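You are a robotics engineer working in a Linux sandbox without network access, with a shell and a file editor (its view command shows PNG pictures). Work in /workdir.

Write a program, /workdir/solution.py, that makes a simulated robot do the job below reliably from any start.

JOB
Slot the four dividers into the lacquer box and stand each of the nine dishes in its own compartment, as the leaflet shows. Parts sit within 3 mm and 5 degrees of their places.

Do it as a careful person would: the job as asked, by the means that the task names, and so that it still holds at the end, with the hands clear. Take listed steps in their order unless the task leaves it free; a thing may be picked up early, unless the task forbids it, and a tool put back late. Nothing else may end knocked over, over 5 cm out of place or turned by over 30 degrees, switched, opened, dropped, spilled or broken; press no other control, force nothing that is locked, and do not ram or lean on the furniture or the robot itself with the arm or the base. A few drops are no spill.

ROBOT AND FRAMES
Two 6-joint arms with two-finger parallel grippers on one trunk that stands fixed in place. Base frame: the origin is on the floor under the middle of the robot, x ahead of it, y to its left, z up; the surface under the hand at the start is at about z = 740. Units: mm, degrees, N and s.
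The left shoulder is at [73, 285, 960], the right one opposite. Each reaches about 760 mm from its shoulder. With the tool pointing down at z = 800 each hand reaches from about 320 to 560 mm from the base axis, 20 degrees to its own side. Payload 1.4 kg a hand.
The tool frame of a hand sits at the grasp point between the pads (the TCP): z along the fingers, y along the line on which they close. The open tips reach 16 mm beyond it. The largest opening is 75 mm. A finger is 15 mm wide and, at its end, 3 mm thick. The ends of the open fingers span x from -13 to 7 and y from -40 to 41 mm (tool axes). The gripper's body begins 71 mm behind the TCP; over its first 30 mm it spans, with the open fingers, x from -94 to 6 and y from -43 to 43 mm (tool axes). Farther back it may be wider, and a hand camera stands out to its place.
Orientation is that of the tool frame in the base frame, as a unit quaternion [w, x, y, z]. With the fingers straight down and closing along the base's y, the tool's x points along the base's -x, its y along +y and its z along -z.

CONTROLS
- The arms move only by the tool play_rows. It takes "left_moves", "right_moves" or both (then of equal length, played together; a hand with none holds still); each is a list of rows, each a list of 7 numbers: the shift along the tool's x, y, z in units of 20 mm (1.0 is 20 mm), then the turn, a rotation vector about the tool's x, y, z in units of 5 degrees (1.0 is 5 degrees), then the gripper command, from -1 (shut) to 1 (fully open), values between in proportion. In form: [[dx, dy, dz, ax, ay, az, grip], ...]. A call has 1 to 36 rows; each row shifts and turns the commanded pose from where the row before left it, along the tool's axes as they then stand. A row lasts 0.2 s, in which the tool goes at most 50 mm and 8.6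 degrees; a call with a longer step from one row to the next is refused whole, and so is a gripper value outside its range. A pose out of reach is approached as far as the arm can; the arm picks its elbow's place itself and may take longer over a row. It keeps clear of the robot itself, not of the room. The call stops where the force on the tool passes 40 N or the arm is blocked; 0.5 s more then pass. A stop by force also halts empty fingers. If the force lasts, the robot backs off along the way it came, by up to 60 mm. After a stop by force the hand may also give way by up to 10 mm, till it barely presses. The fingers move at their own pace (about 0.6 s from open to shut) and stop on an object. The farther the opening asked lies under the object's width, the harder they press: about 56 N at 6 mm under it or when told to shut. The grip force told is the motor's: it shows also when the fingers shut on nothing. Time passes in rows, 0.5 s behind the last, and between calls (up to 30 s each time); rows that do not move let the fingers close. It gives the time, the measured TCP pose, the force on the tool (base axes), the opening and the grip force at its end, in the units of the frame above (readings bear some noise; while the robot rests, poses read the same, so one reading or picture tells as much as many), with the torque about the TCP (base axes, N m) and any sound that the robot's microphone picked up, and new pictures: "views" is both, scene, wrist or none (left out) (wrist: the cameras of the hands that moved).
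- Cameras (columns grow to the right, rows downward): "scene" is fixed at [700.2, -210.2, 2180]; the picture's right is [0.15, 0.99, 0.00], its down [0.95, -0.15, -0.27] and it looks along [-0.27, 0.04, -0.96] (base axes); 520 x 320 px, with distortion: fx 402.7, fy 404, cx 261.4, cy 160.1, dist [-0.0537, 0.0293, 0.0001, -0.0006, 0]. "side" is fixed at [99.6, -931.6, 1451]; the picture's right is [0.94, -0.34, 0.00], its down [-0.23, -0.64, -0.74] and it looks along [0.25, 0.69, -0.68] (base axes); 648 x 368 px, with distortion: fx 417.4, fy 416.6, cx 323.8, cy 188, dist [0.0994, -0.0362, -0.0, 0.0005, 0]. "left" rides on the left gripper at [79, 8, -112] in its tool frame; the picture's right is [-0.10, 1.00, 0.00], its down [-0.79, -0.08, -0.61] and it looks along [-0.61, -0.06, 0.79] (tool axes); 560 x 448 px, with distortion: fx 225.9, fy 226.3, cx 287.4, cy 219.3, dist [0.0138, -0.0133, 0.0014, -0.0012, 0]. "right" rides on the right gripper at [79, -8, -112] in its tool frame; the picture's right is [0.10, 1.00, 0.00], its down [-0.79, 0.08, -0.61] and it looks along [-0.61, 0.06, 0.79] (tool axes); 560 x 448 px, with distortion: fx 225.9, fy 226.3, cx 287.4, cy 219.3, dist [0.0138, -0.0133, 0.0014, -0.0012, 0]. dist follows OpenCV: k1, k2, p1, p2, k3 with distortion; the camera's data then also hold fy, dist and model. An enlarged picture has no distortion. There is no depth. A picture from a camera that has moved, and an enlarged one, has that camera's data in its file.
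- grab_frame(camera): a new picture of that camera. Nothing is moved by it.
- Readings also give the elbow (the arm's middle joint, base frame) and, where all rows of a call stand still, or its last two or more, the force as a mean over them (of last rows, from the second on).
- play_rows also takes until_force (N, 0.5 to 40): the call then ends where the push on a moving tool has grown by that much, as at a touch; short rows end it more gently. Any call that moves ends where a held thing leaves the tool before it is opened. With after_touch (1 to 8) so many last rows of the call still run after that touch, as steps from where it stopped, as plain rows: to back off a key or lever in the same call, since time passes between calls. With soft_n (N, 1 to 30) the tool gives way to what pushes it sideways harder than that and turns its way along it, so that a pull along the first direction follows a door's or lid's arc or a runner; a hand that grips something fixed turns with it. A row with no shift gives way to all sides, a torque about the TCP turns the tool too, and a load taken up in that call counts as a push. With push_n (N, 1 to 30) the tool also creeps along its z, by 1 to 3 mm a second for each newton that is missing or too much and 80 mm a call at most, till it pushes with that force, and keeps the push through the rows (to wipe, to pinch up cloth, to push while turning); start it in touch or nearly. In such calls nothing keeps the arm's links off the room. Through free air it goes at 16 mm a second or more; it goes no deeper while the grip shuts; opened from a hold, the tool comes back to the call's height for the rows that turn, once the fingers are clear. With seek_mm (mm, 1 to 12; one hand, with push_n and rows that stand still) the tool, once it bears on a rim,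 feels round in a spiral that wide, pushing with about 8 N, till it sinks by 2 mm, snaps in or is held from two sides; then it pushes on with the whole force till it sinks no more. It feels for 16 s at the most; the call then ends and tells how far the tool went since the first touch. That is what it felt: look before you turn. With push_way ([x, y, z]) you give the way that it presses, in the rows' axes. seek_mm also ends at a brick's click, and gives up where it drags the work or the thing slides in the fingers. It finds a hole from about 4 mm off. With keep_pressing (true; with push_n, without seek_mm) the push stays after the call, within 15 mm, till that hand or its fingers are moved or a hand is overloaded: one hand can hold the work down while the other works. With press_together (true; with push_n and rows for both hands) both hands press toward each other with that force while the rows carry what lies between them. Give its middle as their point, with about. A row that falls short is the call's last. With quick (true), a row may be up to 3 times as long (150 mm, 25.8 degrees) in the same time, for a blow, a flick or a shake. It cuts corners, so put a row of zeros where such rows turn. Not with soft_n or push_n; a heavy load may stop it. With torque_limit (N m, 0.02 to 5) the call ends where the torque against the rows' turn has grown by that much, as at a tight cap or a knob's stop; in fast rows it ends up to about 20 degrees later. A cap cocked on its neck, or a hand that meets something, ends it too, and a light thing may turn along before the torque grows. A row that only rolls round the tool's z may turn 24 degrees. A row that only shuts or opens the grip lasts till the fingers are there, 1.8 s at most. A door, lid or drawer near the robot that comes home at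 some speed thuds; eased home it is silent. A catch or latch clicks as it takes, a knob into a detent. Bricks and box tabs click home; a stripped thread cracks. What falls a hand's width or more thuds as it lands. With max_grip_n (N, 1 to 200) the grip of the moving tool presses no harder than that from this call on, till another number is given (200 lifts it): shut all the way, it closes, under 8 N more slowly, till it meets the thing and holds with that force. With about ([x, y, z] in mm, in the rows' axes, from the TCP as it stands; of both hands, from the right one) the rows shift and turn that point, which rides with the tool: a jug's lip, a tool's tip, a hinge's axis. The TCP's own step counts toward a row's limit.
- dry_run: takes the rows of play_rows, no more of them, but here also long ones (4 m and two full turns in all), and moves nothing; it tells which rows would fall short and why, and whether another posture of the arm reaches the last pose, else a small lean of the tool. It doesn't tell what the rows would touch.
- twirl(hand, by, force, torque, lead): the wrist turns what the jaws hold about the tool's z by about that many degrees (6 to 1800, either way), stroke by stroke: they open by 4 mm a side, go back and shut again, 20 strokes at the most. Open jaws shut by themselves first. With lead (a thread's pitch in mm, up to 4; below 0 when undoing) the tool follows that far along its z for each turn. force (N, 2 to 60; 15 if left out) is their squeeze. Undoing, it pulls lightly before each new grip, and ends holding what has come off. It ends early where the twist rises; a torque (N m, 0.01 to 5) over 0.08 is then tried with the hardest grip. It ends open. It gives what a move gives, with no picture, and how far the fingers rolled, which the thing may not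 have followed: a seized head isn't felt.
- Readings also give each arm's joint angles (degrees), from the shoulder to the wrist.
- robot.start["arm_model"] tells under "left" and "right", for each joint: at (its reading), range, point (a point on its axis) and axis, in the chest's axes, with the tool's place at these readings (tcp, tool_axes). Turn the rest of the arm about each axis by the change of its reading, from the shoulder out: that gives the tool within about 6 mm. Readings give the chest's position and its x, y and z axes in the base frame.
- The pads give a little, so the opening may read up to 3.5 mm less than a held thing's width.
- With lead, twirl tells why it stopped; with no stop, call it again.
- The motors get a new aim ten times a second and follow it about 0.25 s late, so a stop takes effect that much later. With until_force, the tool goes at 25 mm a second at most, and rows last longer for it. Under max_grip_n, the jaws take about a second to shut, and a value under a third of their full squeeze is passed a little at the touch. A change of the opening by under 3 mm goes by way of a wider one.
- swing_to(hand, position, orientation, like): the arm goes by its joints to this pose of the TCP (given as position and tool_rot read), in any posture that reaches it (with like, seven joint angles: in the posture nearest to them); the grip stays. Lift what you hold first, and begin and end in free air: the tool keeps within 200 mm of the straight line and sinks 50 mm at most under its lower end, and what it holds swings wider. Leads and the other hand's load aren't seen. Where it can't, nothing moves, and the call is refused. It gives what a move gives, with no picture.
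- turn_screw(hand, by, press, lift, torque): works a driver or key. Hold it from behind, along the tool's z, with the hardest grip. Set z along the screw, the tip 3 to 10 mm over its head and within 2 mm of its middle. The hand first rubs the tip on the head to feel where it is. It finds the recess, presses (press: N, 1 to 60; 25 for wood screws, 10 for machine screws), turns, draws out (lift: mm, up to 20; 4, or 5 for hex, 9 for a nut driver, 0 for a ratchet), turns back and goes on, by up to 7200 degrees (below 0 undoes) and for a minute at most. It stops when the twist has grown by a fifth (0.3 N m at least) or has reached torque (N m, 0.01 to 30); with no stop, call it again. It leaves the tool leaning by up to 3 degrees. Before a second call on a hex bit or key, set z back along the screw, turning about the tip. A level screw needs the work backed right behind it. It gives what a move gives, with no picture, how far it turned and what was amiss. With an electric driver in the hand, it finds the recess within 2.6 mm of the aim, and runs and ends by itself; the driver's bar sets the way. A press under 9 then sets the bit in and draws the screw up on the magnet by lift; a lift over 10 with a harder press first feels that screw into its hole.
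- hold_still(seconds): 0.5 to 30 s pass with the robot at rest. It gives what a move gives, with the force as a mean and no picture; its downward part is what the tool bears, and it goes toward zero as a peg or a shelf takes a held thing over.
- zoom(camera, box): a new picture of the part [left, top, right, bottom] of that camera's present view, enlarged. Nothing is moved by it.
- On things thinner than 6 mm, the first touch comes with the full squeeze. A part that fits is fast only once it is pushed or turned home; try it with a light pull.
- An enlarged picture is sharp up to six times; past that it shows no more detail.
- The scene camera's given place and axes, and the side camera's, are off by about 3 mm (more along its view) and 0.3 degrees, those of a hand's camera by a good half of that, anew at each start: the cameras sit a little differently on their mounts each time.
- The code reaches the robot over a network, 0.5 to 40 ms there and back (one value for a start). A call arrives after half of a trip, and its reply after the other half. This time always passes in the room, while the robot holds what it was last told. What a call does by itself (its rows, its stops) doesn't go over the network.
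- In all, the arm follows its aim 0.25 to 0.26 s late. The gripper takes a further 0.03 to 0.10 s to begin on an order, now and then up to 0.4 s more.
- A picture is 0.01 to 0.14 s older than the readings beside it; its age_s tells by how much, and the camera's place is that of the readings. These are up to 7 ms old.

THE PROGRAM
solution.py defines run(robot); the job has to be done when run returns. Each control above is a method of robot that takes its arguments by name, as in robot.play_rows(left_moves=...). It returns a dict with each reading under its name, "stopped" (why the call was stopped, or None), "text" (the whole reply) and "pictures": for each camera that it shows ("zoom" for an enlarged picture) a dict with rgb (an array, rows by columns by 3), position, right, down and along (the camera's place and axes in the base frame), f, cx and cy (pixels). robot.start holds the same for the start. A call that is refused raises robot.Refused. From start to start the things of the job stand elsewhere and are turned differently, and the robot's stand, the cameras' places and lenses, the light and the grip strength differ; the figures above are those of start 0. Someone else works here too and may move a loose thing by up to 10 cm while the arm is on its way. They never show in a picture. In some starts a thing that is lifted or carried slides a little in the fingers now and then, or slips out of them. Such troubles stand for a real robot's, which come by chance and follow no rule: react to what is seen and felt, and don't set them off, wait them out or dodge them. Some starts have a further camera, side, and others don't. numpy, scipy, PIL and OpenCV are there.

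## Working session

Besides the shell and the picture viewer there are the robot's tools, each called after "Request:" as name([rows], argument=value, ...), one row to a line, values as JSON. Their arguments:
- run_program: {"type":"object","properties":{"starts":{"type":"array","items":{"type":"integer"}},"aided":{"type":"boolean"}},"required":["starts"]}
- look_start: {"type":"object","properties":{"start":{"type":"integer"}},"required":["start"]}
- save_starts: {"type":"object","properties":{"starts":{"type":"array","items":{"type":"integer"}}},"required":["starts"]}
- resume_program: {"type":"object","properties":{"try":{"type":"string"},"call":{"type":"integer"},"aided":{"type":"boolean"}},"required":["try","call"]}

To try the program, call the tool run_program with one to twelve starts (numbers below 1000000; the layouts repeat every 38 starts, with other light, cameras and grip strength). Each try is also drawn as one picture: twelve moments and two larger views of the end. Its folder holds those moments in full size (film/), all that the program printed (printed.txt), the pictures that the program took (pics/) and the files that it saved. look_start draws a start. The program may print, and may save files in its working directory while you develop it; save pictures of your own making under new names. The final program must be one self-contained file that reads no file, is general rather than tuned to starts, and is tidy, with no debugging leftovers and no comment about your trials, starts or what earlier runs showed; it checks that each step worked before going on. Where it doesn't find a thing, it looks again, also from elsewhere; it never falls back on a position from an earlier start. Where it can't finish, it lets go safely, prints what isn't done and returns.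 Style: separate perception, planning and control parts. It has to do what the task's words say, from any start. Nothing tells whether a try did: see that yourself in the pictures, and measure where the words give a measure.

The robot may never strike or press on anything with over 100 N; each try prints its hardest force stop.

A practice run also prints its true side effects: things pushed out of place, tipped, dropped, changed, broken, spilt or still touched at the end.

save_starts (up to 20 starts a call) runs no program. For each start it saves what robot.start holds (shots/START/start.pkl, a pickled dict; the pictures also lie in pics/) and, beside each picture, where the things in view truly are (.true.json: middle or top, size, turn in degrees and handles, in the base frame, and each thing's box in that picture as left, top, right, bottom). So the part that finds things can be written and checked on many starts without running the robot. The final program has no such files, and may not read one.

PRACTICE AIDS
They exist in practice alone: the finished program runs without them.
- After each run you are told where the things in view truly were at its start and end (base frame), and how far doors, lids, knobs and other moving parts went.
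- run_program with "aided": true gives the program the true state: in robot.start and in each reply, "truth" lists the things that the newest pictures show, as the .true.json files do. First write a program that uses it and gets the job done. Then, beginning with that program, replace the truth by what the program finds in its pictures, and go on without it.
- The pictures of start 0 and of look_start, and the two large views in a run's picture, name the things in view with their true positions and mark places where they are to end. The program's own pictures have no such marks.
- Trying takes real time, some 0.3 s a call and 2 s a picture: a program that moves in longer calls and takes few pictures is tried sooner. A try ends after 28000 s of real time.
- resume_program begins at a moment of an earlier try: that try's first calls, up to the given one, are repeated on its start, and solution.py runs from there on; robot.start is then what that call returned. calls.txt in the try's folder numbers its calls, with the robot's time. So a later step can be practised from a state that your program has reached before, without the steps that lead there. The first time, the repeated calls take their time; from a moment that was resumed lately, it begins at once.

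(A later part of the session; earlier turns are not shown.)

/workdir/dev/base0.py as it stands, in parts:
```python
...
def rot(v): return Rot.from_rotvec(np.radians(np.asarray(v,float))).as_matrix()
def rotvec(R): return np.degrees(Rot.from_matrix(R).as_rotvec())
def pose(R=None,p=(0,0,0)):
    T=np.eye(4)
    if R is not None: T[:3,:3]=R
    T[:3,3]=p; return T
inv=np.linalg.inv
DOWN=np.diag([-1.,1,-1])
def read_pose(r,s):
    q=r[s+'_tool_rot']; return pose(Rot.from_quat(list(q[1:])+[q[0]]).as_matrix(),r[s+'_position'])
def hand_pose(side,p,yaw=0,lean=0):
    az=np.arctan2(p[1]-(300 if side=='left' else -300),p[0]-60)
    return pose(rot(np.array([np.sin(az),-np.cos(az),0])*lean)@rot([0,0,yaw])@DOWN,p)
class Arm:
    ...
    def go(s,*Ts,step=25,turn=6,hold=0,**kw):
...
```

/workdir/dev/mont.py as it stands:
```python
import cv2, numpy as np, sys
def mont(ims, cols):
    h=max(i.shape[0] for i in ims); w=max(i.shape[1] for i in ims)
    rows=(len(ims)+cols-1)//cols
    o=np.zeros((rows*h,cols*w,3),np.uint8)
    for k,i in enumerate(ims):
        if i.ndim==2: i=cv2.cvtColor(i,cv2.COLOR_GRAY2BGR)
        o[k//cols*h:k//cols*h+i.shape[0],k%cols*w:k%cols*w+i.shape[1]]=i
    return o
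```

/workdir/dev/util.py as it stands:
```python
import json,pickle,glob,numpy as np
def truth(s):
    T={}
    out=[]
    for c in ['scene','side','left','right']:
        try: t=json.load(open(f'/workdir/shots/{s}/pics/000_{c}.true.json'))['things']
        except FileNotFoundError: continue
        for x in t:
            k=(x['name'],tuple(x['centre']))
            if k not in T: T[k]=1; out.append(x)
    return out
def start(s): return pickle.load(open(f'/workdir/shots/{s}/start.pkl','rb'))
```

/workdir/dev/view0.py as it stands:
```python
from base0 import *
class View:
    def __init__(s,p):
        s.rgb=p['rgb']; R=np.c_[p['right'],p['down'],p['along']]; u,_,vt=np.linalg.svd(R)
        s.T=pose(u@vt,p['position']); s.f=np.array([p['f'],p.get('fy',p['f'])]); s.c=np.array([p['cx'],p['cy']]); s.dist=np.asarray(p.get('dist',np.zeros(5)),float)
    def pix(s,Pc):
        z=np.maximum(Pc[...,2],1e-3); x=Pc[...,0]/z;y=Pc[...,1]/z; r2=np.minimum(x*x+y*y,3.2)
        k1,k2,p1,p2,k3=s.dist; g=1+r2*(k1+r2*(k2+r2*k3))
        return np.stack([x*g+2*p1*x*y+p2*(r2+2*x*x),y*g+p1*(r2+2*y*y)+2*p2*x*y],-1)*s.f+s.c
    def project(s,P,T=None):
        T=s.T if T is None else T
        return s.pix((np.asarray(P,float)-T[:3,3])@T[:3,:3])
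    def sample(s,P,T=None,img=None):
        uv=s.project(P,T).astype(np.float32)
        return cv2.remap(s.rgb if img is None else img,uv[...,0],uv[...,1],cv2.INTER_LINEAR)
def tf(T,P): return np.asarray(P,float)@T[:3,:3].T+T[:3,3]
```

View /workdir/dev/a.png

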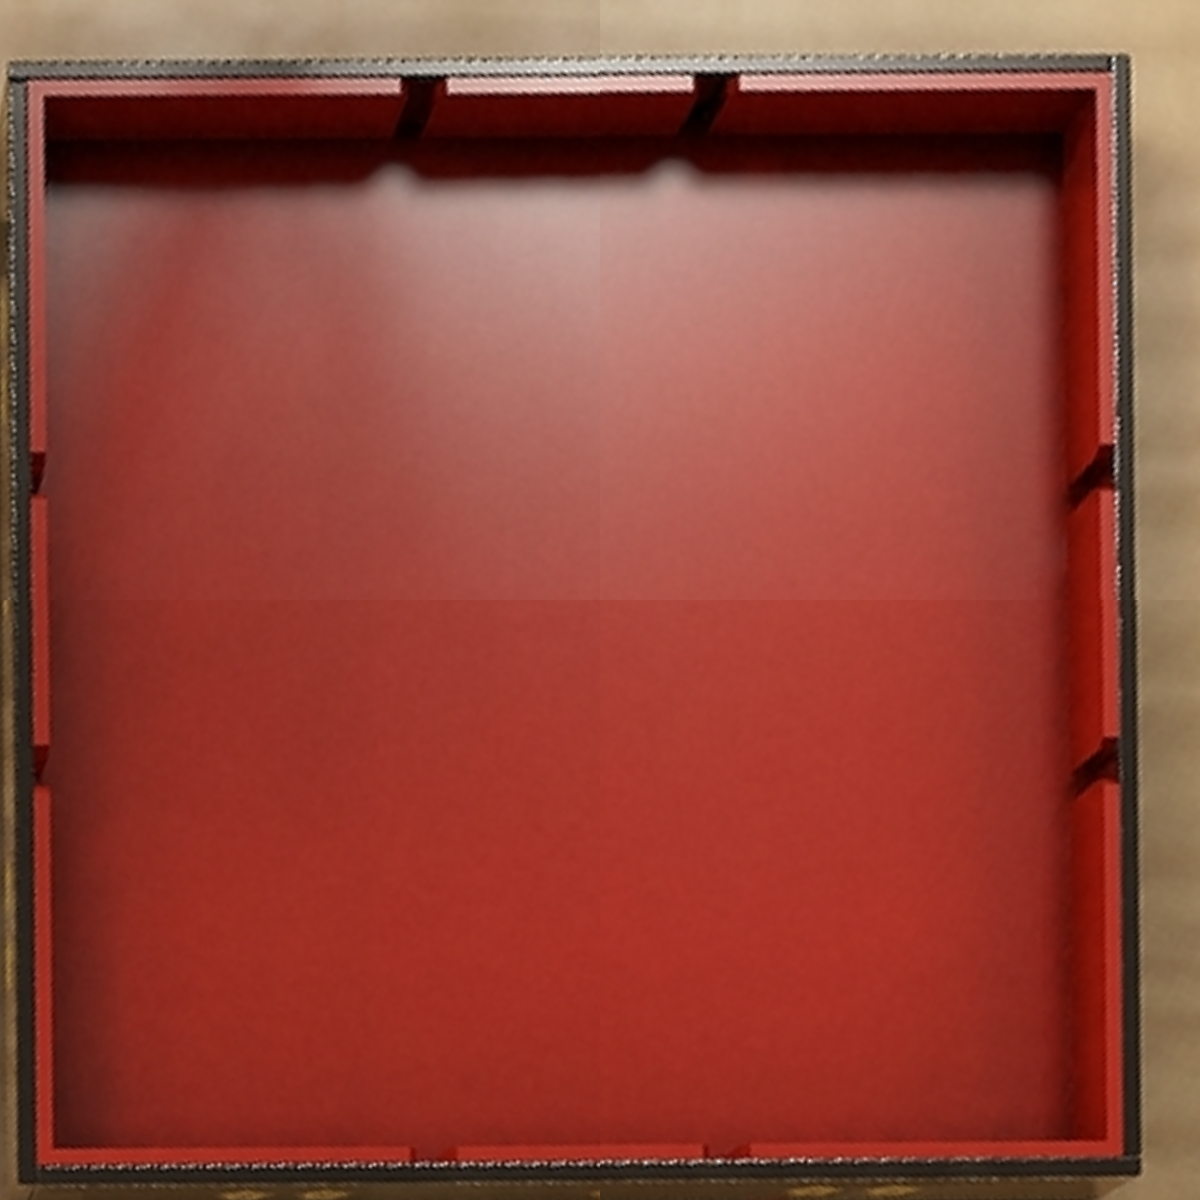

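```bash
cd /workdir; cat > dev/g2.py <<'E'
import sys; sys.path.insert(0,'dev')
from view0 import *; from mont import *
from scipy.optimize import least_squares
log=pickle.load(open('runs/006_start3/log.pkl','rb'))
B=pose(rot([0,0,3.3]),[415,1,740])
G0=dict(out=122.6,inn=119.3,lin=116,top=30,ltop=29,slot=39.5,sw=3,floor=4)
def model(g):
    P=[];D=[];N=[];K=[]
    for k in range(4):
        R=rot([0,0,90*k])
        def add(kind,p,d,n): P.append(R@p);D.append(R@d);N.append(R@n);K.append((kind,k))
        for y in np.arange(-110,111,4.):
            add('out',[g['out'],y,g['top']],[0,1,0],[1,0,0])
            if abs(abs(y)-39.5)>8:
                add('inn',[g['inn'],y,g['top']],[0,1,0],[-1,0,0])
                add('jun',[g['inn'],y,g['ltop']],[0,1,0],[-1,0,0])
                add('lin',[g['lin'],y,g['ltop']],[0,1,0],[1,0,0])
        for s in (-1,1):
            for e in (-1,1):
                for z in np.arange(8,24,2.): add('slot',[g['lin'],s*g['slot']+e*g['sw'],z],[0,0,1],[0,e,0])
    return np.array(P),np.array(D),np.array(N),K
def gmask(side):
    m=np.zeros((448,560),np.uint8)
    pts=np.array([[115,300],[220,182],[238,182],[238,290],[345,290],[338,172],[356,172],[480,300],[480,448],[115,448]])
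    if side=='right': pts[:,0]=574-pts[:,0]
    cv2.fillPoly(m,[pts],1); return cv2.dilate(m,np.ones((15,15)))
def measure(v,T,g,w,mask,kinds):
    P,D,N,K=model(g); kind=np.array([k[0] for k in K]); side=np.array([k[1] for k in K])
    out=np.stack([np.cos(side*np.pi/2),np.sin(side*np.pi/2)],1)@T[:2,3]
    vis=np.isin(kind,kinds)&np.where(kind=='inn',out>119,out<119)&np.where(np.isin(kind,['slot','lin']),out<80,True)
    uv=v.project(P,T); t=v.project(P+D*.1,T)-uv; t/=np.linalg.norm(t,axis=1)[:,None]+1e-12; n=np.c_[-t[:,1],t[:,0]]; n*=np.sign((n*(v.project(P+N*.1,T)-uv)).sum(1))[:,None]
    H,W=v.rgb.shape[:2]
    vis&=(uv[:,0]>3)&(uv[:,0]<W-4)&(uv[:,1]>3)&(uv[:,1]<H-4)&(tf(inv(T),P)[:,2]>20)
    i=np.flatnonzero(vis)
    if mask is not None: i=i[mask[uv[i,1].astype(int),uv[i,0].astype(int)]==0]
    if len(i)==0: return i,uv[i],n[i]
    s=np.arange(-w-1,w+1.01,.5); pts=(uv[i,None]+s[None,:,None]*n[i,None])
    im=cv2.GaussianBlur(v.rgb.astype(np.float32),(0,0),.7)
    pr=sum(cv2.remap(im,*(pts+t[i,None]*o).astype(np.float32).transpose(2,0,1),cv2.INTER_LINEAR,borderMode=cv2.BORDER_REPLICATE) for o in(-1,0,1))/3
    f=np.where((kind[i]=='out')[:,None],pr[...,1],pr[...,0]-(pr[...,1] if w<10 else 1.5*pr[...,1])*np.isin(kind[i],['inn','jun'])[:,None])
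    if w>=10: f=np.clip(f,0,40)*3
    gr=f[:,2:]-f[:,:-2]; j=gr[:,1:-1].argmax(1)+1; r=np.arange(len(i)); a,b,c=gr[r,j-1],gr[r,j],gr[r,j+1]
    off=s[j+1]+.5*np.clip(.5*(a-c)/(a-2*b+c-1e-9),-1,1); ok=(b>6)&(b>=a)&(b>=c)
    return i[ok],(uv[i]+off[:,None]*n[i])[ok],n[i][ok]
def upd(T,x): return pose(rot(x[3:6])@T[:3,:3],T[:3,3]+x[:3])
if __name__=='__main__':
  L=[l for l in log if l['tag'][0]=='p']
  ims=[];S=[]
  for l in L:
    v=View(l['r']['pictures'][l['side']]); T0=inv(B)@v.T; x=np.zeros(6); m=gmask(l['side']); P=model(G0)[0]
    for w in (30,15,10,5,3,2,2):
        i,q,n=measure(v,upd(T0,x),G0,w,m,['inn','jun'] if w>5 else ['inn','jun','out','slot'])
        x=least_squares(lambda x:np.r_[((v.project(P[i],upd(T0,x))-q)*n).sum(1),x[:3]/15,x[3:]/5],x,loss='cauchy',f_scale=w/6).x
    S.append([l,v,upd(T0,x),m])
  g=dict(G0); keys=['out','inn','lin','ltop','sw']
  for it in range(2):
    M=[measure(v,T,g,2,m,['inn','jun','out','slot','lin']) for l,v,T,m in S]
    def res(x):
        gg=dict(g); gg.update(zip(keys,x[-len(keys):])); P=model(gg)[0]
        return np.concatenate([((s[1].project(P[i],upd(s[2],x[6*k:6*k+6]))-q)*n).sum(1) for k,(s,(i,q,n)) in enumerate(zip(S,M))])
    r=least_squares(res,np.r_[np.zeros(6*len(S)),[g[k] for k in keys]],loss='soft_l1',f_scale=.3,max_nfev=8); x=r.x
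    g.update(zip(keys,x[-len(keys):])); print(g,np.median(abs(r.fun)))
    for k,s in enumerate(S): s[2]=upd(s[2],x[6*k:6*k+6])
  out=[]
  for (l,v,T,m),(i,q,n) in zip(S,M):
    side=l['side']; tool=read_pose(l['r'],side); E=B@T@inv(v.T); d=tf(E,tool[:3,3])-tool[:3,3]
    print(side[0],l['tag'],len(i),'dTCP',d,'drot',rotvec(E[:3,:3]),'tool',tool[:3,:3].T@rotvec(E[:3,:3]))
    out.append((side,l['r'][side+'_joint angles'],v.T,B@T))
    im=v.rgb[...,::-1].copy()
    for p in v.project(model(g)[0][i],T): cv2.circle(im,tuple(np.round(p*8).astype(int)),4,(0,255,0),-1,cv2.LINE_AA,3)
    ims.append(im[:330])
  pickle.dump(out,open('dev/poses3.pkl','wb'))
  cv2.imwrite('dev/a.png',mont(ims[2::3],3))
E
time python3 dev/g2.py
```

```text
{'out': np.float64(122.53447995031833), 'inn': np.float64(119.16837014759196), 'lin': np.float64(115.7089806937201), 'top': 30, 'ltop': np.float64(30.044147490476863), 'slot': 39.5, 'sw': np.float64(2.8099598588123684), 'floor': 4} 0.1507932968426408
{'out': np.float64(122.52787253086821), 'inn': np.float64(119.16201478168009), 'lin': np.float64(115.68927839679847), 'top': 30, 'ltop': np.float64(30.030095315414023), 'slot': 39.5, 'sw': np.float64(2.8162239015418025), 'floor': 4} 0.1382843319850473
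l p0,0,200,0,0 411 dTCP [-0.37 -3.22 -1.89] drot [-2.14 -2.14 -0.24] tool [ 2.23 -2.05  0.24]
l p0,0,200,-45,0 419 dTCP [-0.53 -3.33 -2.28] drot [-1.96 -2.23 -0.16] tool [ 1.95 -2.24  0.16]
l p0,0,200,-90,0 435 dTCP [-0.62 -4.2  -2.1 ] drot [-1.85 -2.17 -0.18] tool [ 1.61 -2.35  0.18]
l p-40,0,100,-90,0 308 dTCP [-2.14 -7.36 -5.03] drot [-2.24 -1.68 -0.08] tool [-1.69 -2.23  0.1 ]
l p40,0,100,-90,0 293 dTCP [  5.5  -14.96   1.52] drot [-2.82 -2.01 -0.49] tool [-2.03 -2.81  0.48]
l p0,40,100,0,0 283 dTCP [-1.1  -4.39 -2.54] drot [-1.69 -2.19 -0.46] tool [ 1.66 -2.22  0.45]
l p0,-40,100,0,0 151 dTCP [ 33.65 -37.41 -18.61] drot [ 9.24 -3.3   1.44] tool [-9.17 -3.19 -2.  ]
l p0,0,100,-45,30 337 dTCP [-2.72 -4.64  2.71] drot [-1.61 -2.27 -0.99] tool [-0.01 -2.79  0.97]
l p80,-80,100,-45,45 216 dTCP [-1.79 -1.04  5.29] drot [-1.1  -2.46 -0.72] tool [-0.27 -2.58  1.05]
l p-80,80,120,-45,0 78 dTCP [-0.52 -6.85 -1.74] drot [-2.28 -1.65 -0.51] tool [ 0.42 -2.78  0.5 ]
l p-80,-80,120,-45,0 225 dTCP [-0.34 -6.72 -5.77] drot [-1.89 -1.37 -0.14] tool [ 0.36 -2.31  0.13]
l p80,80,120,-45,0 381 dTCP [ 13.62 -15.61  15.12] drot [-4.8  -6.36 -0.4 ] tool [-1.13 -7.89  0.33]
l p0,0,130,45,0 423 dTCP [-1.11 -1.3  -0.52] drot [-1.86 -2.08 -0.25] tool [ 2.78 -0.16  0.26]
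l p0,0,200,0,0 388 dTCP [-0.37 -2.32 -1.8 ] drot [-1.94 -2.11 -0.15] tool [ 2.34 -1.65  0.15]
r p0,0,200,0,0 401 dTCP [ 5.61 -3.9  -1.49] drot [ 0.44  1.14 -1.28] tool [-0.38  1.15  1.3 ]
r p0,0,200,-45,0 403 dTCP [ 5.34 -3.11 -1.65] drot [ 0.28  1.2  -1.32] tool [-0.26  1.18  1.34]
r p0,0,200,-90,0 446 dTCP [ 4.66 -1.91 -1.17] drot [-0.02  1.06 -1.41] tool [-0.06  1.03  1.42]
r p-40,0,100,-90,0 299 dTCP [-1.25 -2.1  -3.65] drot [-0.28  1.17 -1.44] tool [-1.19  0.25  1.43]
r p40,0,100,-90,0 311 dTCP [-2.26 -0.04 -3.46] drot [ 0.04  1.46 -1.06] tool [-1.45 -0.05  1.06]
r p0,40,100,0,0 307 dTCP [ 3.71 -1.7  -2.4 ] drot [ 0.15  1.09 -1.  ] tool [-0.21  1.1   0.98]
r p0,-40,100,0,0 288 dTCP [ 5.42 -5.55 -2.26] drot [ 0.02  1.   -1.28] tool [-0.03  1.    1.28]
r p0,0,100,-45,30 312 dTCP [ 0.47 -0.99 -3.01] drot [ 0.    1.44 -0.44] tool [-0.71  1.04  0.83]
r p80,-80,100,-45,45 223 dTCP [ 1.24 -1.51 -3.82] drot [-0.97  0.68 -1.76] tool [1.35 1.26 1.06]
r p-80,80,120,-45,0 69 dTCP [0.03 0.69 0.31] drot [ 0.47  0.22 -1.12] tool [-0.49 -0.19  1.12]
r p-80,-80,120,-45,0 268 dTCP [ 4.07 -2.45 -2.49] drot [-0.26  1.06 -1.31] tool [-0.58  0.91  1.32]
r p80,80,120,-45,0 392 dTCP [ 0.75  0.84 -2.26] drot [ 0.44  1.01 -1.09] tool [-1.    0.39  1.12]
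r p0,0,130,45,0 380 dTCP [ 5.48 -7.11 -2.41] drot [-0.2   1.04 -1.39] tool [0.87 0.66 1.37]
r p0,0,200,0,0 420 dTCP [ 5.67 -4.37 -1.58] drot [-0.05  0.84 -1.47] tool [0.32 0.79 1.46]
real	0m19.448s
user	0m20.157s
sys	0m0.793s
```

View /workdir/dev/a.png

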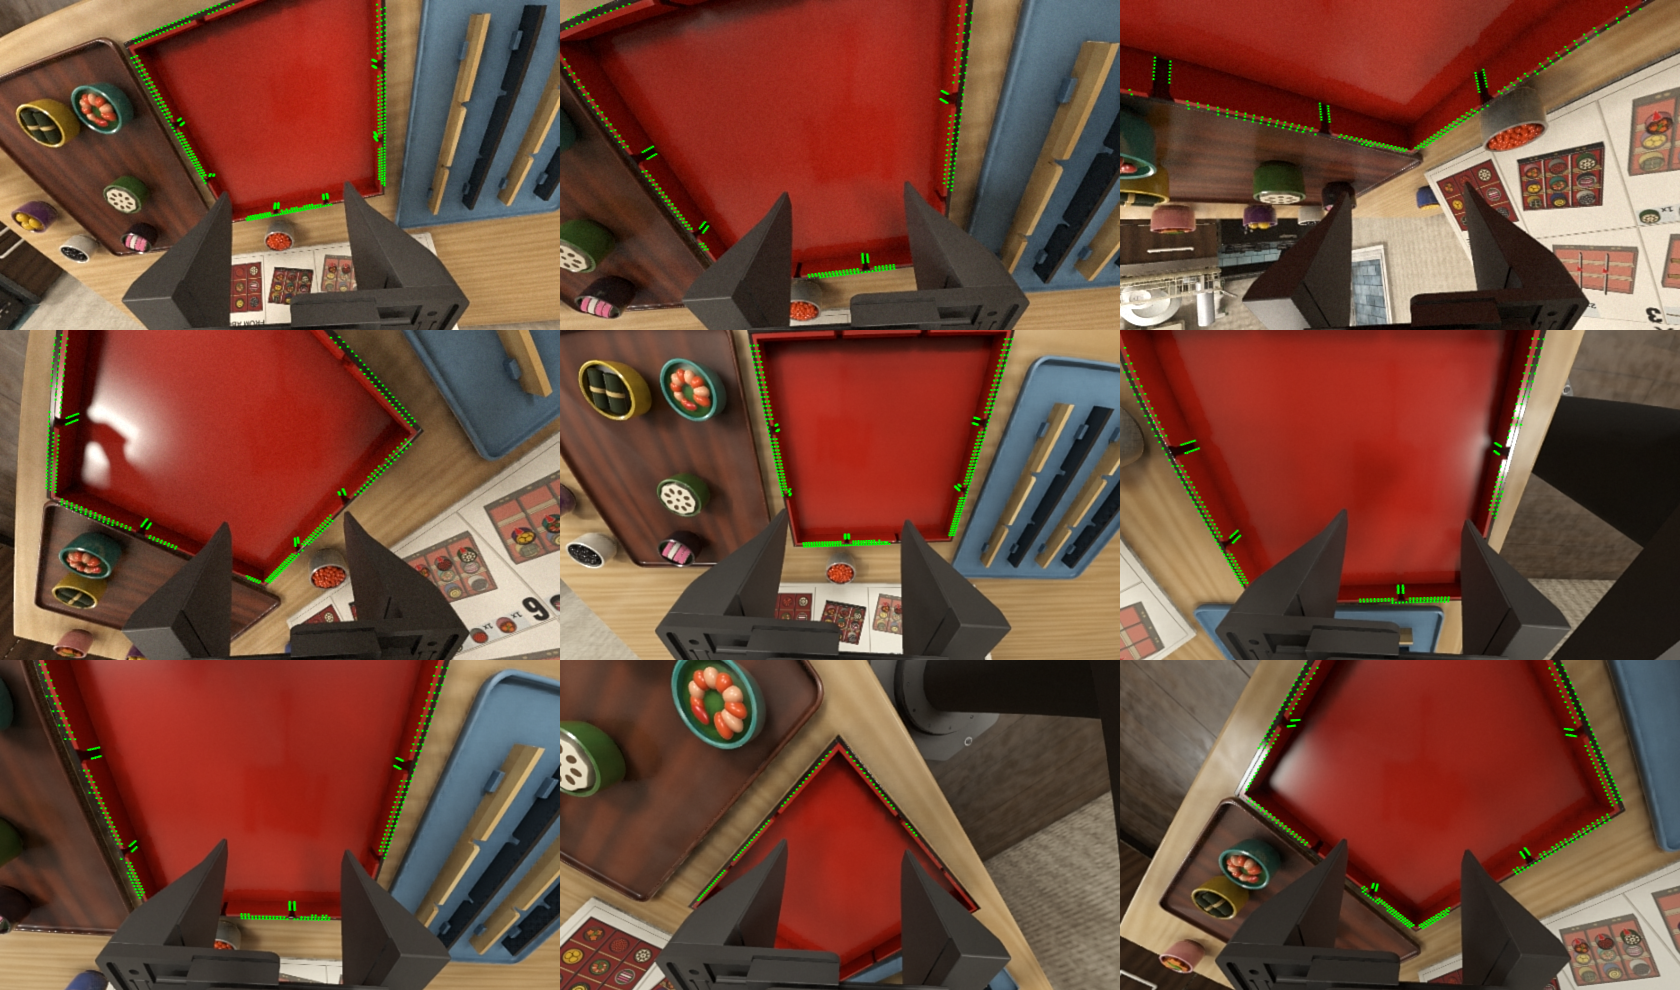

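```bash
cd /workdir; cat > dev/g3.py <<'E'
import sys; sys.path.insert(0,'dev')
from view0 import *; from util import *
from scipy.optimize import least_squares
d=start(3)
def fk(side,q):
    m=d['arm_model'][side]; R=np.eye(3);t=np.zeros(3)
    for j in range(7):
        if j==2: continue
        a=np.array(m['axis'][j]);p=np.array(m['point'][j]); r=rot(a*(q[j]-m['at'][j])); t=t+R@(p-r@p);R=R@r
    return pose(R@np.array(m['tool_axes']).T,R@m['tcp']+t+[0,0,960])
O=pickle.load(open('dev/poses3.pkl','rb'))
for side,skip in (('left',[4,6,9,11]),('right',[9])):
    o=[x for x in O if x[0]==side]; o=[x for i,x in enumerate(o) if i not in skip]
    print('fk vs read', np.array([ (inv(fk(side,q))@Tr)[:3,3] for _,q,Tr,Tt in o]).std(0),np.array([ (inv(fk(side,q))@Tr)[:3,3] for _,q,Tr,Tt in o]).mean(0))
    for name,sg in (('joints+mount',[3]*6+[2]*3+[.2]*3+[.5]*3+[.01]*2),('+base',[3]*6+[2]*3+[.2]*3+[10]*3+[.01]*2),('+tool',[3]*6+[10]*3+[.2]*3+[.5]*3+[.01]*2),('+sag',[3]*6+[2]*3+[.2]*3+[.5]*3+[1]*2),('all',[3]*6+[3]*3+[.2]*3+[10]*3+[1]*2)):
        sg=np.array(sg)
        def res(x):
            r=[]
            for _,q,Tr,Tt in o:
                dq=np.insert(x[:6],2,0); F=fk(side,q); rad=np.hypot(F[0,3]-60,abs(F[1,3]-(300 if side=='left' else -300)))
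                dq[1]+=x[15]*rad/450; dq[3]+=x[16]*(rad-264*np.sin(np.radians(q[1])))/250
                T=pose(None,x[12:15])@fk(side,q+dq)@pose(rot(x[9:12]),x[6:9])@inv(F)@Tr
                E=Tt@inv(T); p=F[:3,3]
                r+=[*(tf(E,p)-p)/.7,*rotvec(E[:3,:3])/.15]
            return np.r_[r,x/sg]
        r=least_squares(res,np.zeros(17)); e=r.fun[:-17].reshape(-1,6)*([.7]*3+[.15]*3)
        print(side,name,round(r.cost,1),r.x,'rms',e.std(0))
E
python3 dev/g3.py
```

```text
fk vs read [0.25 0.32 0.24] [  78.71    7.57 -112.62]
left joints+mount 134.2 [ 0.3  -2.44  3.57 -3.84 -0.29 -0.09 -0.6   1.31  4.46 -0.04 -0.02 -0.01 -2.59  0.33 -0.76  0.    0.  ] rms [0.72 1.72 1.63 0.34 0.16 0.24]
left +base 51.7 [ -1.01   0.15   0.04  -2.92  -0.39  -1.32  -1.09  -0.24  -1.47   0.06  -0.01   0.01 -15.59  -2.53  -1.73   0.     0.  ] rms [0.42 0.79 1.05 0.2  0.06 0.29]
left +tool 131.1 [ 0.29 -2.59  3.7  -3.82 -0.29 -0.09 -0.68  1.22  5.25 -0.05 -0.01  0.   -2.46  0.25 -0.66  0.    0.  ] rms [0.69 1.75 1.67 0.33 0.16 0.24]
left +sag 127.1 [ 0.31 -4.24  4.47 -4.05 -0.29 -0.08 -0.96  1.32  4.86 -0.06  0.03 -0.01 -2.42  0.21 -0.72  1.5  -0.47] rms [0.77 1.71 1.48 0.31 0.18 0.24]
left all 50.5 [ -0.99  -0.68   0.55  -2.97  -0.39  -1.31  -1.27  -0.22  -1.72   0.05   0.01   0.01 -15.21  -2.73  -2.6    0.61  -0.26] rms [0.39 0.79 1.05 0.19 0.06 0.29]
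fk vs read [0.45 0.27 0.23] [  79.08   -7.98 -112.08]
right joints+mount 114.9 [-0.91  0.26  0.19  0.56 -0.64  0.35 -4.51  2.29 -0.05 -0.06 -0.12 -0.02 -0.29  0.63 -0.23  0.    0.  ] rms [0.53 1.33 0.75 0.32 0.18 0.35]
right +base 107.6 [-1.3   0.    0.1   0.93 -0.63 -0.02 -4.8   2.59 -1.17 -0.1  -0.14 -0.02 -1.88  3.6  -3.81  0.    0.  ] rms [0.64 1.49 0.65 0.27 0.17 0.33]
right +tool 111.8 [-0.92  0.24  0.21  0.57 -0.64  0.33 -4.6   2.37  0.03 -0.06 -0.12  0.   -0.31  0.64 -0.25  0.    0.  ] rms [0.54 1.32 0.76 0.32 0.18 0.35]
right +sag 108.2 [-0.92  0.01 -0.39  0.73 -0.66  0.35 -4.73  2.36  1.49 -0.03 -0.1  -0.02 -0.3   0.56 -0.05  0.12  0.49] rms [0.55 1.32 0.53 0.27 0.23 0.35]
right all 101.0 [-1.3  -0.11 -0.29  0.81 -0.65 -0.03 -4.94  2.61  1.12 -0.08 -0.13 -0.01 -2.18  3.27 -0.92  0.16  0.44] rms [0.63 1.5  0.53 0.24 0.19 0.33]
```

```bash
cd /workdir; cat > dev/kin0.py <<'E'
FORE=np.hypot(245,60); BEND=np.degrees(np.arctan2(60,245))
def fk(side,q):
    az,a,b,c,s,r=q
    R=rot([0,0,az]); p=np.array([60,300 if side=='left' else -300,960.])+R@[20,0,0]
    R=R@rot([0,a,0]); p=p+R@[0,0,264]
    R=R@rot([0,b-90,0]); p=p+R@[245,0,60]
    R=R@rot([0,c-90,0]); p=p+R@[0,0,-74]
    R=R@rot([s,0,0])@rot([0,0,r])@DOWN
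    return pose(R,p+R@[44,0,166.33])
def ik(side,T):
    W=T[:3,3]-T[:3,:3]@[44,0,166.33]-[60,300 if side=='left' else -300,960.]
    az=np.degrees(np.arctan2(W[1],W[0]))
    ph,s,r=Rot.from_matrix(rot([0,0,-az])@T[:3,:3]@DOWN).as_euler('YXZ',degrees=True)
    x=np.hypot(W[0],W[1])-20+74*np.sin(np.radians(ph)); z=W[2]+74*np.cos(np.radians(ph))
    c=(x*x+z*z-264**2-FORE**2)/(2*264*FORE)
    if c>1: return None
    e=np.arccos(c); a=np.degrees(np.arctan2(x,z)-np.arctan2(FORE*np.sin(e),264+FORE*np.cos(e))); b=np.degrees(e)+BEND
    return np.array([az,a,b,ph-a-b+180,s,r])
def joints(r,side):
    j=r[side+'_joint angles']; g=-1 if side=='left' else 1
    return np.array([g*j[0],j[1],j[3],j[4],-g*(j[5]-90),-g*j[6]])
E
cat dev/base0.py dev/kin0.py - > solution.py <<'E'
def run(robot):
    L=Arm(robot,'left');R=Arm(robot,'right');log=[];jl=[]
    tr=robot.start['truth']
    def zoom(cam,P,half,tag,pic):
        v=np.array(P)-pic['position'];u=pic['cx']+pic['f']*(v@pic['right'])/(v@pic['along']);w=pic['cy']+pic['f']*(v@pic['down'])/(v@pic['along'])
        H,W=pic['rgb'].shape[:2];hh=half*H/W;u=np.clip(u,half,W-half);w=np.clip(w,hh,H-hh)
        r=robot.zoom(camera=cam,box=[u-half,w-hh,u+half,w+hh]); log.append(dict(tag=tag,side=cam,r=r))
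    def jgo(q,tag,**k):
        L.go(fk('left',q),**k); jl.append((tag,q.copy(),joints(L.r,'left'),ik('left',L.T),L.r['left_wrist_force'],L.r['left_ft_torque']))
    T=hand_pose('left',[420,80,830],-30)
    q=Rot.from_matrix(T[:3,:3]).as_quat()
    L.r=robot.swing_to(hand='left',position=[420,80,900],orientation=[q[3],*q[:3]]); L.cmd=hand_pose('left',[420,80,900],-30); print(L.r['text'][:400])
    q=ik('left',T); jgo(q,'start')
    for j in range(6):
        st=[.15,.15,.25,.2,.3,.4][j]
        for d in [2]+[st]*4+[-st]*9+[-2,1.5,-1.5]:
            q[j]+=d; jgo(q,f'j{j}')
    # divider from the side
    L.go(pose(rot([-30,0,0])@rot([0,0,-90])@DOWN,[400,400,900]),pose(rot([-30,0,0])@rot([0,0,-90])@DOWN,[400,400,790]),views='wrist');p=L.r['pictures']['left'];log.append(dict(tag='div',side='left',r=L.r))
    for P in ([360,360,755],[425,360,755],[360,310,755],[425,310,755]): zoom('left',P,50,'dz',p)
    L.go(hand_pose('left',[400,300,900],-90,0),pose(rot([-50,0,0])@rot([0,0,-90])@DOWN,[380,20,900]))
    R.go(hand_pose('right',[400,-140,850],0,0),views='wrist');log.append(dict(tag='r',side='right',r=R.r))
    r=robot.grab_frame(camera='left'); log.append(dict(tag='hand',side='left',r=r,other=R.r)); zoom('left',[380,-140,930],120,'hz',r['pictures']['left'])
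    R.go(hand_pose('right',[400,-100,850],90,0),views='wrist');log.append(dict(tag='r',side='right',r=R.r))
    r=robot.grab_frame(camera='left'); log.append(dict(tag='hand',side='left',r=r,other=R.r)); zoom('left',[400,-100,900],120,'hz',r['pictures']['left'])
    R.go(hand_pose('right',[400,-200,850],-90,0),views='wrist');log.append(dict(tag='r',side='right',r=R.r))
    r=robot.grab_frame(camera='left'); log.append(dict(tag='hand',side='left',r=r,other=R.r)); zoom('left',[400,-170,920],110,'hz',r['pictures']['left'])
    for ln in (45,55,60):
        for x in range(670,750,6):
            T=hand_pose('right',[60+x,-300,775],0,ln); D=inv(R.cmd)@T
            r=robot.dry_run(right_moves=[[*(D[:3,3]/20),*(rotvec(D[:3,:3])/5),1]])
            if 'short' in r['text'] and 'would fall' in r['text']: print(ln,x,ik('right',T),r['text'],prev); break
            prev=(ik('right',T),r['text'])
    pickle.dump((log,jl),open('log.pkl','wb'))
E
```

```text
(no output)
```

Request:
run_program(starts=[3], aided=true)

```text
start 3: the program ran to its end; ended at 98 s after 140 calls; force stops 0; side effects: none; picture: runs/007_start3/film.png
truly, at the start (base frame, mm): lacquer box middle [415.0, 1.0, 755.0], turned -87.0 degrees; plain divider middle [465.0, 310.0, 755.0], turned 0.0 degrees; black divider middle [465.0, 360.0, 755.0], turned 0.0 degrees; plain divider middle [465.0, 210.0, 755.0], turned 0.0 degrees; black divider middle [465.0, 260.0, 755.0], turned 0.0 degrees; black bean dish middle [563.0, -436.0, 760.0], turned 100.0 degrees; egg roll dish middle [732.0, -266.0, 760.0], turned -129.0 degrees; kelp roll dish middle [348.0, -274.0, 764.0], turned -16.0 degrees; fish cake dish middle [553.0, -290.0, 764.0], turned -40.0 degrees; prawn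 dish middle [348.0, -192.0, 764.0], turned 58.0 degrees; chestnut dish middle [476.0, -448.0, 760.0], turned 53.0 degrees; lotus root dish middle [463.0, -248.0, 764.0], turned -166.0 degrees; salmon roe dish middle [595.0, -40.0, 760.0], turned 117.0 degrees; carrot dish middle [363.0, -480.0, 760.0], turned 106.0 degrees; serving tray middle [448.0, -274.0, 746.0], turned -90.0 degrees; divider tray middle [465.0, 285.0, 746.0], turned -90.0 degrees
truly, at the end (base frame, mm): lacquer box middle [415.0, 1.0, 755.0], turned -87.0 degrees; plain divider middle [465.0, 310.0, 755.0], turned 0.0 degrees; black divider middle [465.0, 360.0, 755.0], turned 0.0 degrees; plain divider middle [465.0, 210.0, 755.0], turned 0.0 degrees; black divider middle [465.0, 260.0, 755.0], turned 0.0 degrees; black bean dish middle [563.0, -436.0, 760.0], turned 100.0 degrees; egg roll dish middle [732.0, -266.0, 760.0], turned -129.0 degrees; kelp roll dish middle [348.0, -274.0, 764.0], turned -16.0 degrees; fish cake dish middle [553.0, -290.0, 764.0], turned -40.0 degrees; prawn dish middle [348.0, -192.0, 764.0], turned 58.0 degrees; chestnut dish middle [476.0, -448.0, 760.0], turned 53.0 degrees; lotus root dish middle [463.0, -248.0, 764.0], turned -166.0 degrees; salmon roe dish middle [595.0, -40.0, 760.0], turned 117.0 degrees; carrot dish middle [363.0, -480.0, 760.0], turned 106.0 degrees; serving tray middle [448.0, -274.0, 746.0], turned -90.0 degrees; divider tray middle [465.0, 285.0, 746.0], turned -90.0 degrees
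t: 1.1
left_position: [416.7, 82.2, 902.9]
left_tool_rot: [-0.002, 0.255, 0.967, 0.003]
left_wrist_force: [-4.8, 2.6, -1.7]
left_ft_torque: [0.03, -0.01, 0.05]
left_gripper_width: 75.0
left_grasp_force: 0.0
left_joint angles: [31.3, 46.3, 0.0, 57.3, 76.7, 90.3, 1.8]
left_elbow: [240.1, 189.9, 1142.1]
right_position: [325.2, -222.8, 1011.9]
right_tool_rot: [0.002, -0.001, 1.0, 0.005]
right_wrist_fo
STOP None ['right hand out of reach, approached as far as the arm can: row 15 (row 15: the arm would meet the other arm; short by 2.0 mm and 5.0 degrees)']
45 682 None right hand would fall short: row 1 (row 1: the arm is stretched; short by 12.0 mm and 3.0 degrees; no clear posture reaches the last pose from here; it does with the tool turned by [0.0, -30.0, 0.0] degrees about the base axes) (None, 'every row is in reach')
55 712 None right hand would fall short: row 1 (row 1: the arm is stretched; short by 8.0 mm and 2.0 degrees; no clear posture reaches the last pose from here; it does with the tool turned by [0.0, -30.0, 0.0] degrees about the base axes) (array([ 0.  , 86.63, 23.2 , 15.17,  0.  ,  0.  ]), 'every row is in reach')
60 724 None right hand would fall short: row 1 (row 1: the arm is stretched; short by 5.0 mm and 1.0 degrees; no clear posture reaches the last pose from here; it does with the tool turned by [0.0, -30.0, 0.0] degrees about the base axes) (array([ 0.  , 86.3 , 27.44,  6.25,  0.  ,  0.  ]), 'every row is in reach')
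```

```bash
cd /workdir; python3 -c "
import sys,glob,pickle; sys.path.insert(0,'dev')
from mont import *
np.set_printoptions(precision=2,suppress=True,linewidth=170)
log,jl=pickle.load(open('runs/007_start3/log.pkl','rb'))
for j in range(6):
    x=[l for l in jl if l[0]==f'j{j}']
    c0=x[0][1][j]
    print(j,'cmd ',np.array([l[1][j]-c0 for l in x]))
    print(j,'read',np.array([l[2][j]-c0 for l in x]))
    print(j,'lag ',np.array([l[1][j]-(l[3][j]+l[2][j])/2 for l in x]))
print(np.std([l[2]-l[3] for l in jl],0))
z=[l['r']['pictures']['zoom']['rgb'][...,::-1] for l in log if l['tag'] in('dz','hz')]
z=[np.uint8(255*(i/255)**.7) for i in z]
cv2.imwrite('dev/a.png',mont([z[i] for i in (0,1,3,4,5,6)],3))
"
```

```text
0 cmd  [ 0.    0.15  0.3   0.45  0.6   0.45  0.3   0.15  0.   -0.15 -0.3  -0.45 -0.6  -0.75 -2.75 -1.25 -2.75]
0 read [-0.31 -0.11 -0.01 -0.01  0.39  0.39  0.29  0.19  0.09  0.09 -0.01 -0.21 -0.31 -0.51 -2.41 -1.81 -2.31]
0 lag  [ 0.29  0.25  0.28  0.42  0.21  0.08  0.   -0.02 -0.11 -0.23 -0.27 -0.25 -0.29 -0.26 -0.33  0.56 -0.45]
1 cmd  [ 0.    0.15  0.3   0.45  0.6   0.45  0.3   0.15  0.   -0.15 -0.3  -0.45 -0.6  -0.75 -2.75 -1.25 -2.75]
1 read [-0.71 -0.41 -0.51 -0.31 -0.11 -0.11 -0.01 -0.01  0.09  0.09  0.09 -0.01 -0.01 -0.01 -1.91 -1.91 -2.01]
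1 lag  [ 0.72  0.57  0.81  0.79  0.71  0.59  0.34  0.19 -0.04 -0.24 -0.35 -0.44 -0.57 -0.79 -0.86  0.65 -0.71]
2 cmd  [ 0.    0.25  0.5   0.75  1.    0.75  0.5   0.25  0.   -0.25 -0.5  -0.75 -1.   -1.25 -3.25 -1.75 -3.25]
2 read [-0.09  0.51  0.61  0.61  0.61  0.51  0.01  0.01  0.01 -0.19 -0.19 -0.29 -0.29 -1.19 -2.29 -2.09 -2.59]
2 lag  [ 0.1  -0.26 -0.17  0.11  0.31  0.22  0.49  0.18 -0.09 -0.1  -0.28 -0.5  -0.65 -0.06 -1.01  0.4  -0.61]
3 cmd  [ 0.   0.2  0.4  0.6  0.8  0.6  0.4  0.2  0.  -0.2 -0.4 -0.6 -0.8 -1.  -3.  -1.5 -3. ]
3 read [-0.4 -0.2 -0.2  0.2  0.3  0.4  0.4  0.2  0.3  0.2  0.1 -0.3 -0.3 -0.5 -2.4 -1.7 -2.4]
3 lag  [ 0.37  0.43  0.61  0.44  0.42  0.21 -0.07 -0.01 -0.26 -0.38 -0.46 -0.27 -0.51 -0.5  -0.56  0.18 -0.59]
4 cmd  [ 0.   0.3  0.6  0.9  1.2  0.9  0.6  0.3 -0.  -0.3 -0.6 -0.9 -1.2 -1.5 -3.5 -2.  -3.5]
4 read [-0.5 -0.3 -0.1  0.1  0.7  0.7  0.7  0.5  0.5  0.   0.  -0.5 -0.5 -1.  -3.2 -2.4 -3.1]
4 lag  [ 0.46  0.64  0.73  0.75  0.46  0.21 -0.09 -0.23 -0.46 -0.29 -0.65 -0.41 -0.69 -0.56 -0.28  0.35 -0.44]
5 cmd  [ 0.   0.4  0.8  1.2  1.6  1.2  0.8  0.4  0.  -0.4 -0.8 -1.2 -1.6 -2.  -4.  -2.5 -4. ]
5 read [-0.69 -0.19  0.01  0.91  1.01  1.01  0.91  0.71  0.71  0.11 -0.39 -0.99 -0.99 -1.39 -3.49 -2.99 -3.39]
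5 lag  [ 0.67  0.58  0.77  0.23  0.56  0.17 -0.16 -0.33 -0.68 -0.53 -0.44 -0.2  -0.58 -0.6  -0.45  0.46 -0.6 ]
[0.04 0.05 0.08 0.07 0.05 0.05]
```

View /workdir/dev/a.png

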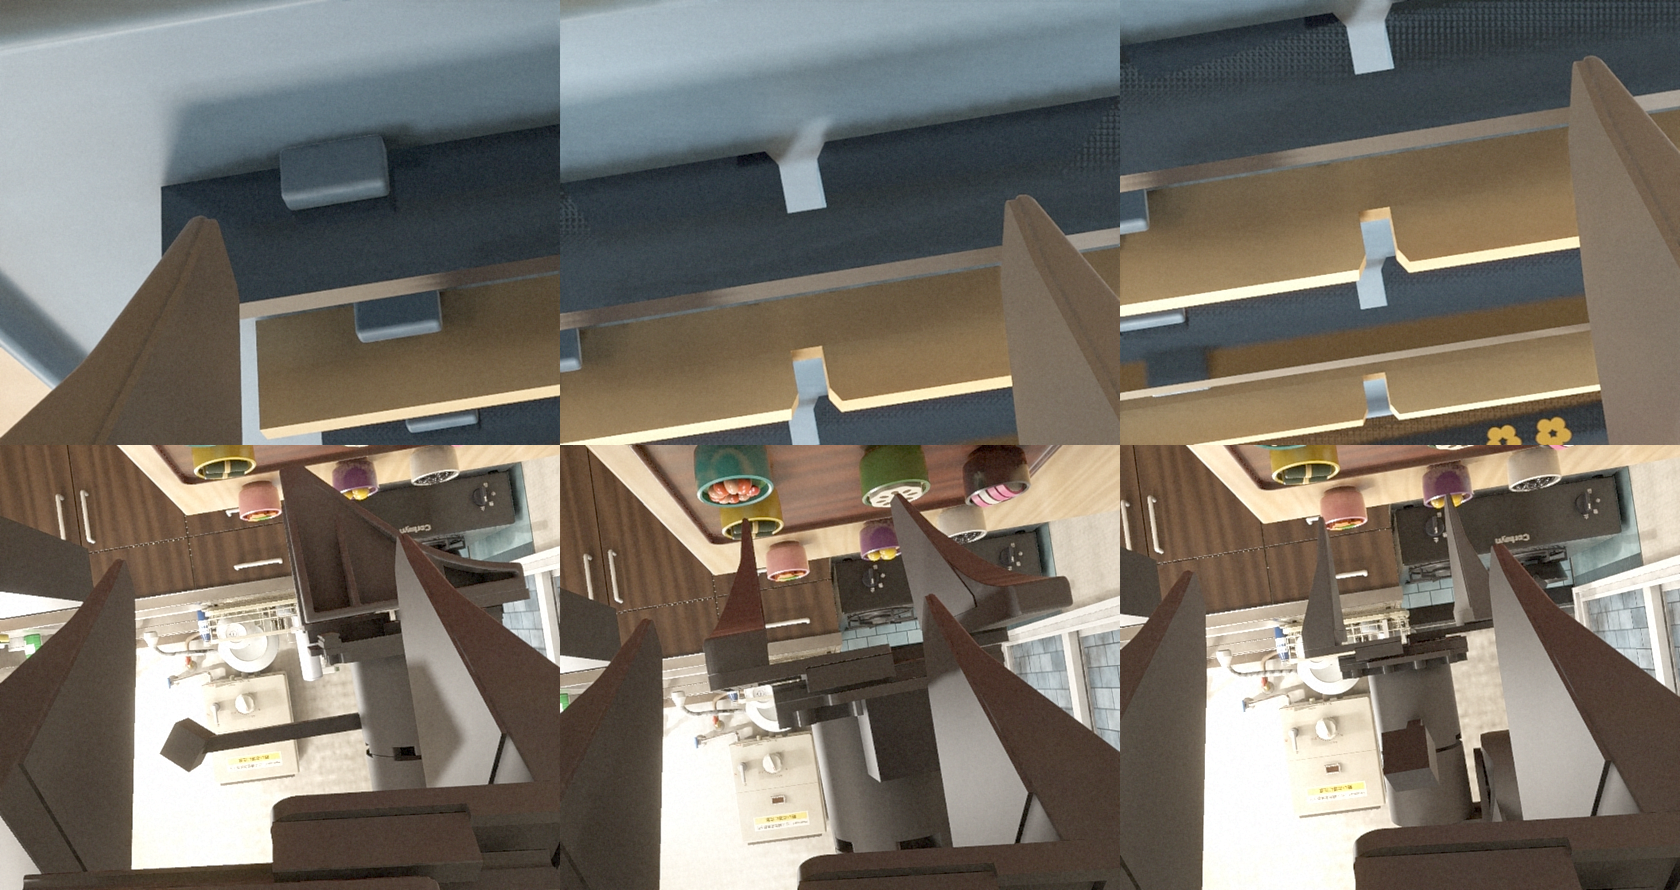

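```bash
cd /workdir; python3 -c "
import sys; sys.path.insert(0,'dev')
from util import *; from view0 import *
out=[]
for s in range(38):
    t=truth(s); d=start(s); v=View(d['pictures']['scene'])
    D=np.array([x['centre'] for x in t if 'dish' in x['name']]); uv=v.project(D+[0,0,15])
    m=min(uv.min(),(np.array([520,320])-uv).min())
    dd=np.linalg.norm(D[:,None,:2]-D[None,:,:2],axis=2)+np.eye(9)*1e3
    out.append((s,int(m),int(dd.min()),round((v.T[2,3]-770)/v.f[0],1)))
print(*[tuple(map(float,o)) for o in out])
"
cat dev/base0.py dev/kin0.py - > solution.py <<'E'
def run(robot):
    L=Arm(robot,'left');R=Arm(robot,'right');log={}
    def jgo(A,q,**k):
        q0=ik(A.side,A.cmd); n=int(np.ceil(np.abs(q-q0).max()/4))+1
        A.go(*[fk(A.side,q0+(q-q0)*t) for t in np.linspace(0,1,n+1)[1:]],step=45,turn=8,**k)
    jgo(R,np.array([-100,-10,115,75,0,0.])); jgo(L,np.array([95,-25,125,80,0,0.]),views='scene')
    log['scene']=L.r['pictures']['scene']; log['tiles']=[]
    for i in range(3):
        for j in range(3):
            r=robot.zoom(camera='scene',box=[j*170,i*104,j*170+180,i*104+112]); log['tiles'].append(r['pictures']['zoom']); log.setdefault('truth',[]).extend(r['truth'])
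    log['truth']+=L.r['truth']
    pickle.dump(log,open('log.pkl','wb'))
E
```

```text
(0.0, 83.0, 75.0, 3.5) (1.0, 48.0, 79.0, 4.0) (2.0, 63.0, 84.0, 2.8) (3.0, 50.0, 82.0, 3.3) (4.0, 50.0, 68.0, 3.1) (5.0, 51.0, 82.0, 3.2) (6.0, 48.0, 82.0, 3.4) (7.0, 67.0, 76.0, 4.0) (8.0, 45.0, 80.0, 2.7) (9.0, 51.0, 80.0, 3.3) (10.0, 59.0, 92.0, 3.5) (11.0, 54.0, 89.0, 3.4) (12.0, 71.0, 87.0, 3.7) (13.0, 47.0, 79.0, 3.8) (14.0, 50.0, 103.0, 2.9) (15.0, 109.0, 85.0, 3.6) (16.0, 111.0, 84.0, 3.7) (17.0, 84.0, 89.0, 2.7) (18.0, 75.0, 94.0, 3.8) (19.0, 94.0, 87.0, 4.2) (20.0, 84.0, 84.0, 2.6) (21.0, 45.0, 85.0, 3.7) (22.0, 44.0, 78.0, 3.0) (23.0, 48.0, 101.0, 3.7) (24.0, 80.0, 94.0, 3.8) (25.0, 81.0, 91.0, 3.4) (26.0, 102.0, 89.0, 3.5) (27.0, 57.0, 77.0, 3.7) (28.0, 103.0, 86.0, 3.4) (29.0, 66.0, 84.0, 2.9) (30.0, 60.0, 81.0, 2.8) (31.0, 104.0, 82.0, 3.3) (32.0, 102.0, 85.0, 3.1) (33.0, 81.0, 88.0, 2.7) (34.0, 57.0, 113.0, 3.5) (35.0, 55.0, 89.0, 3.5) (36.0, 47.0, 73.0, 3.0) (37.0, 63.0, 82.0, 3.1)
```

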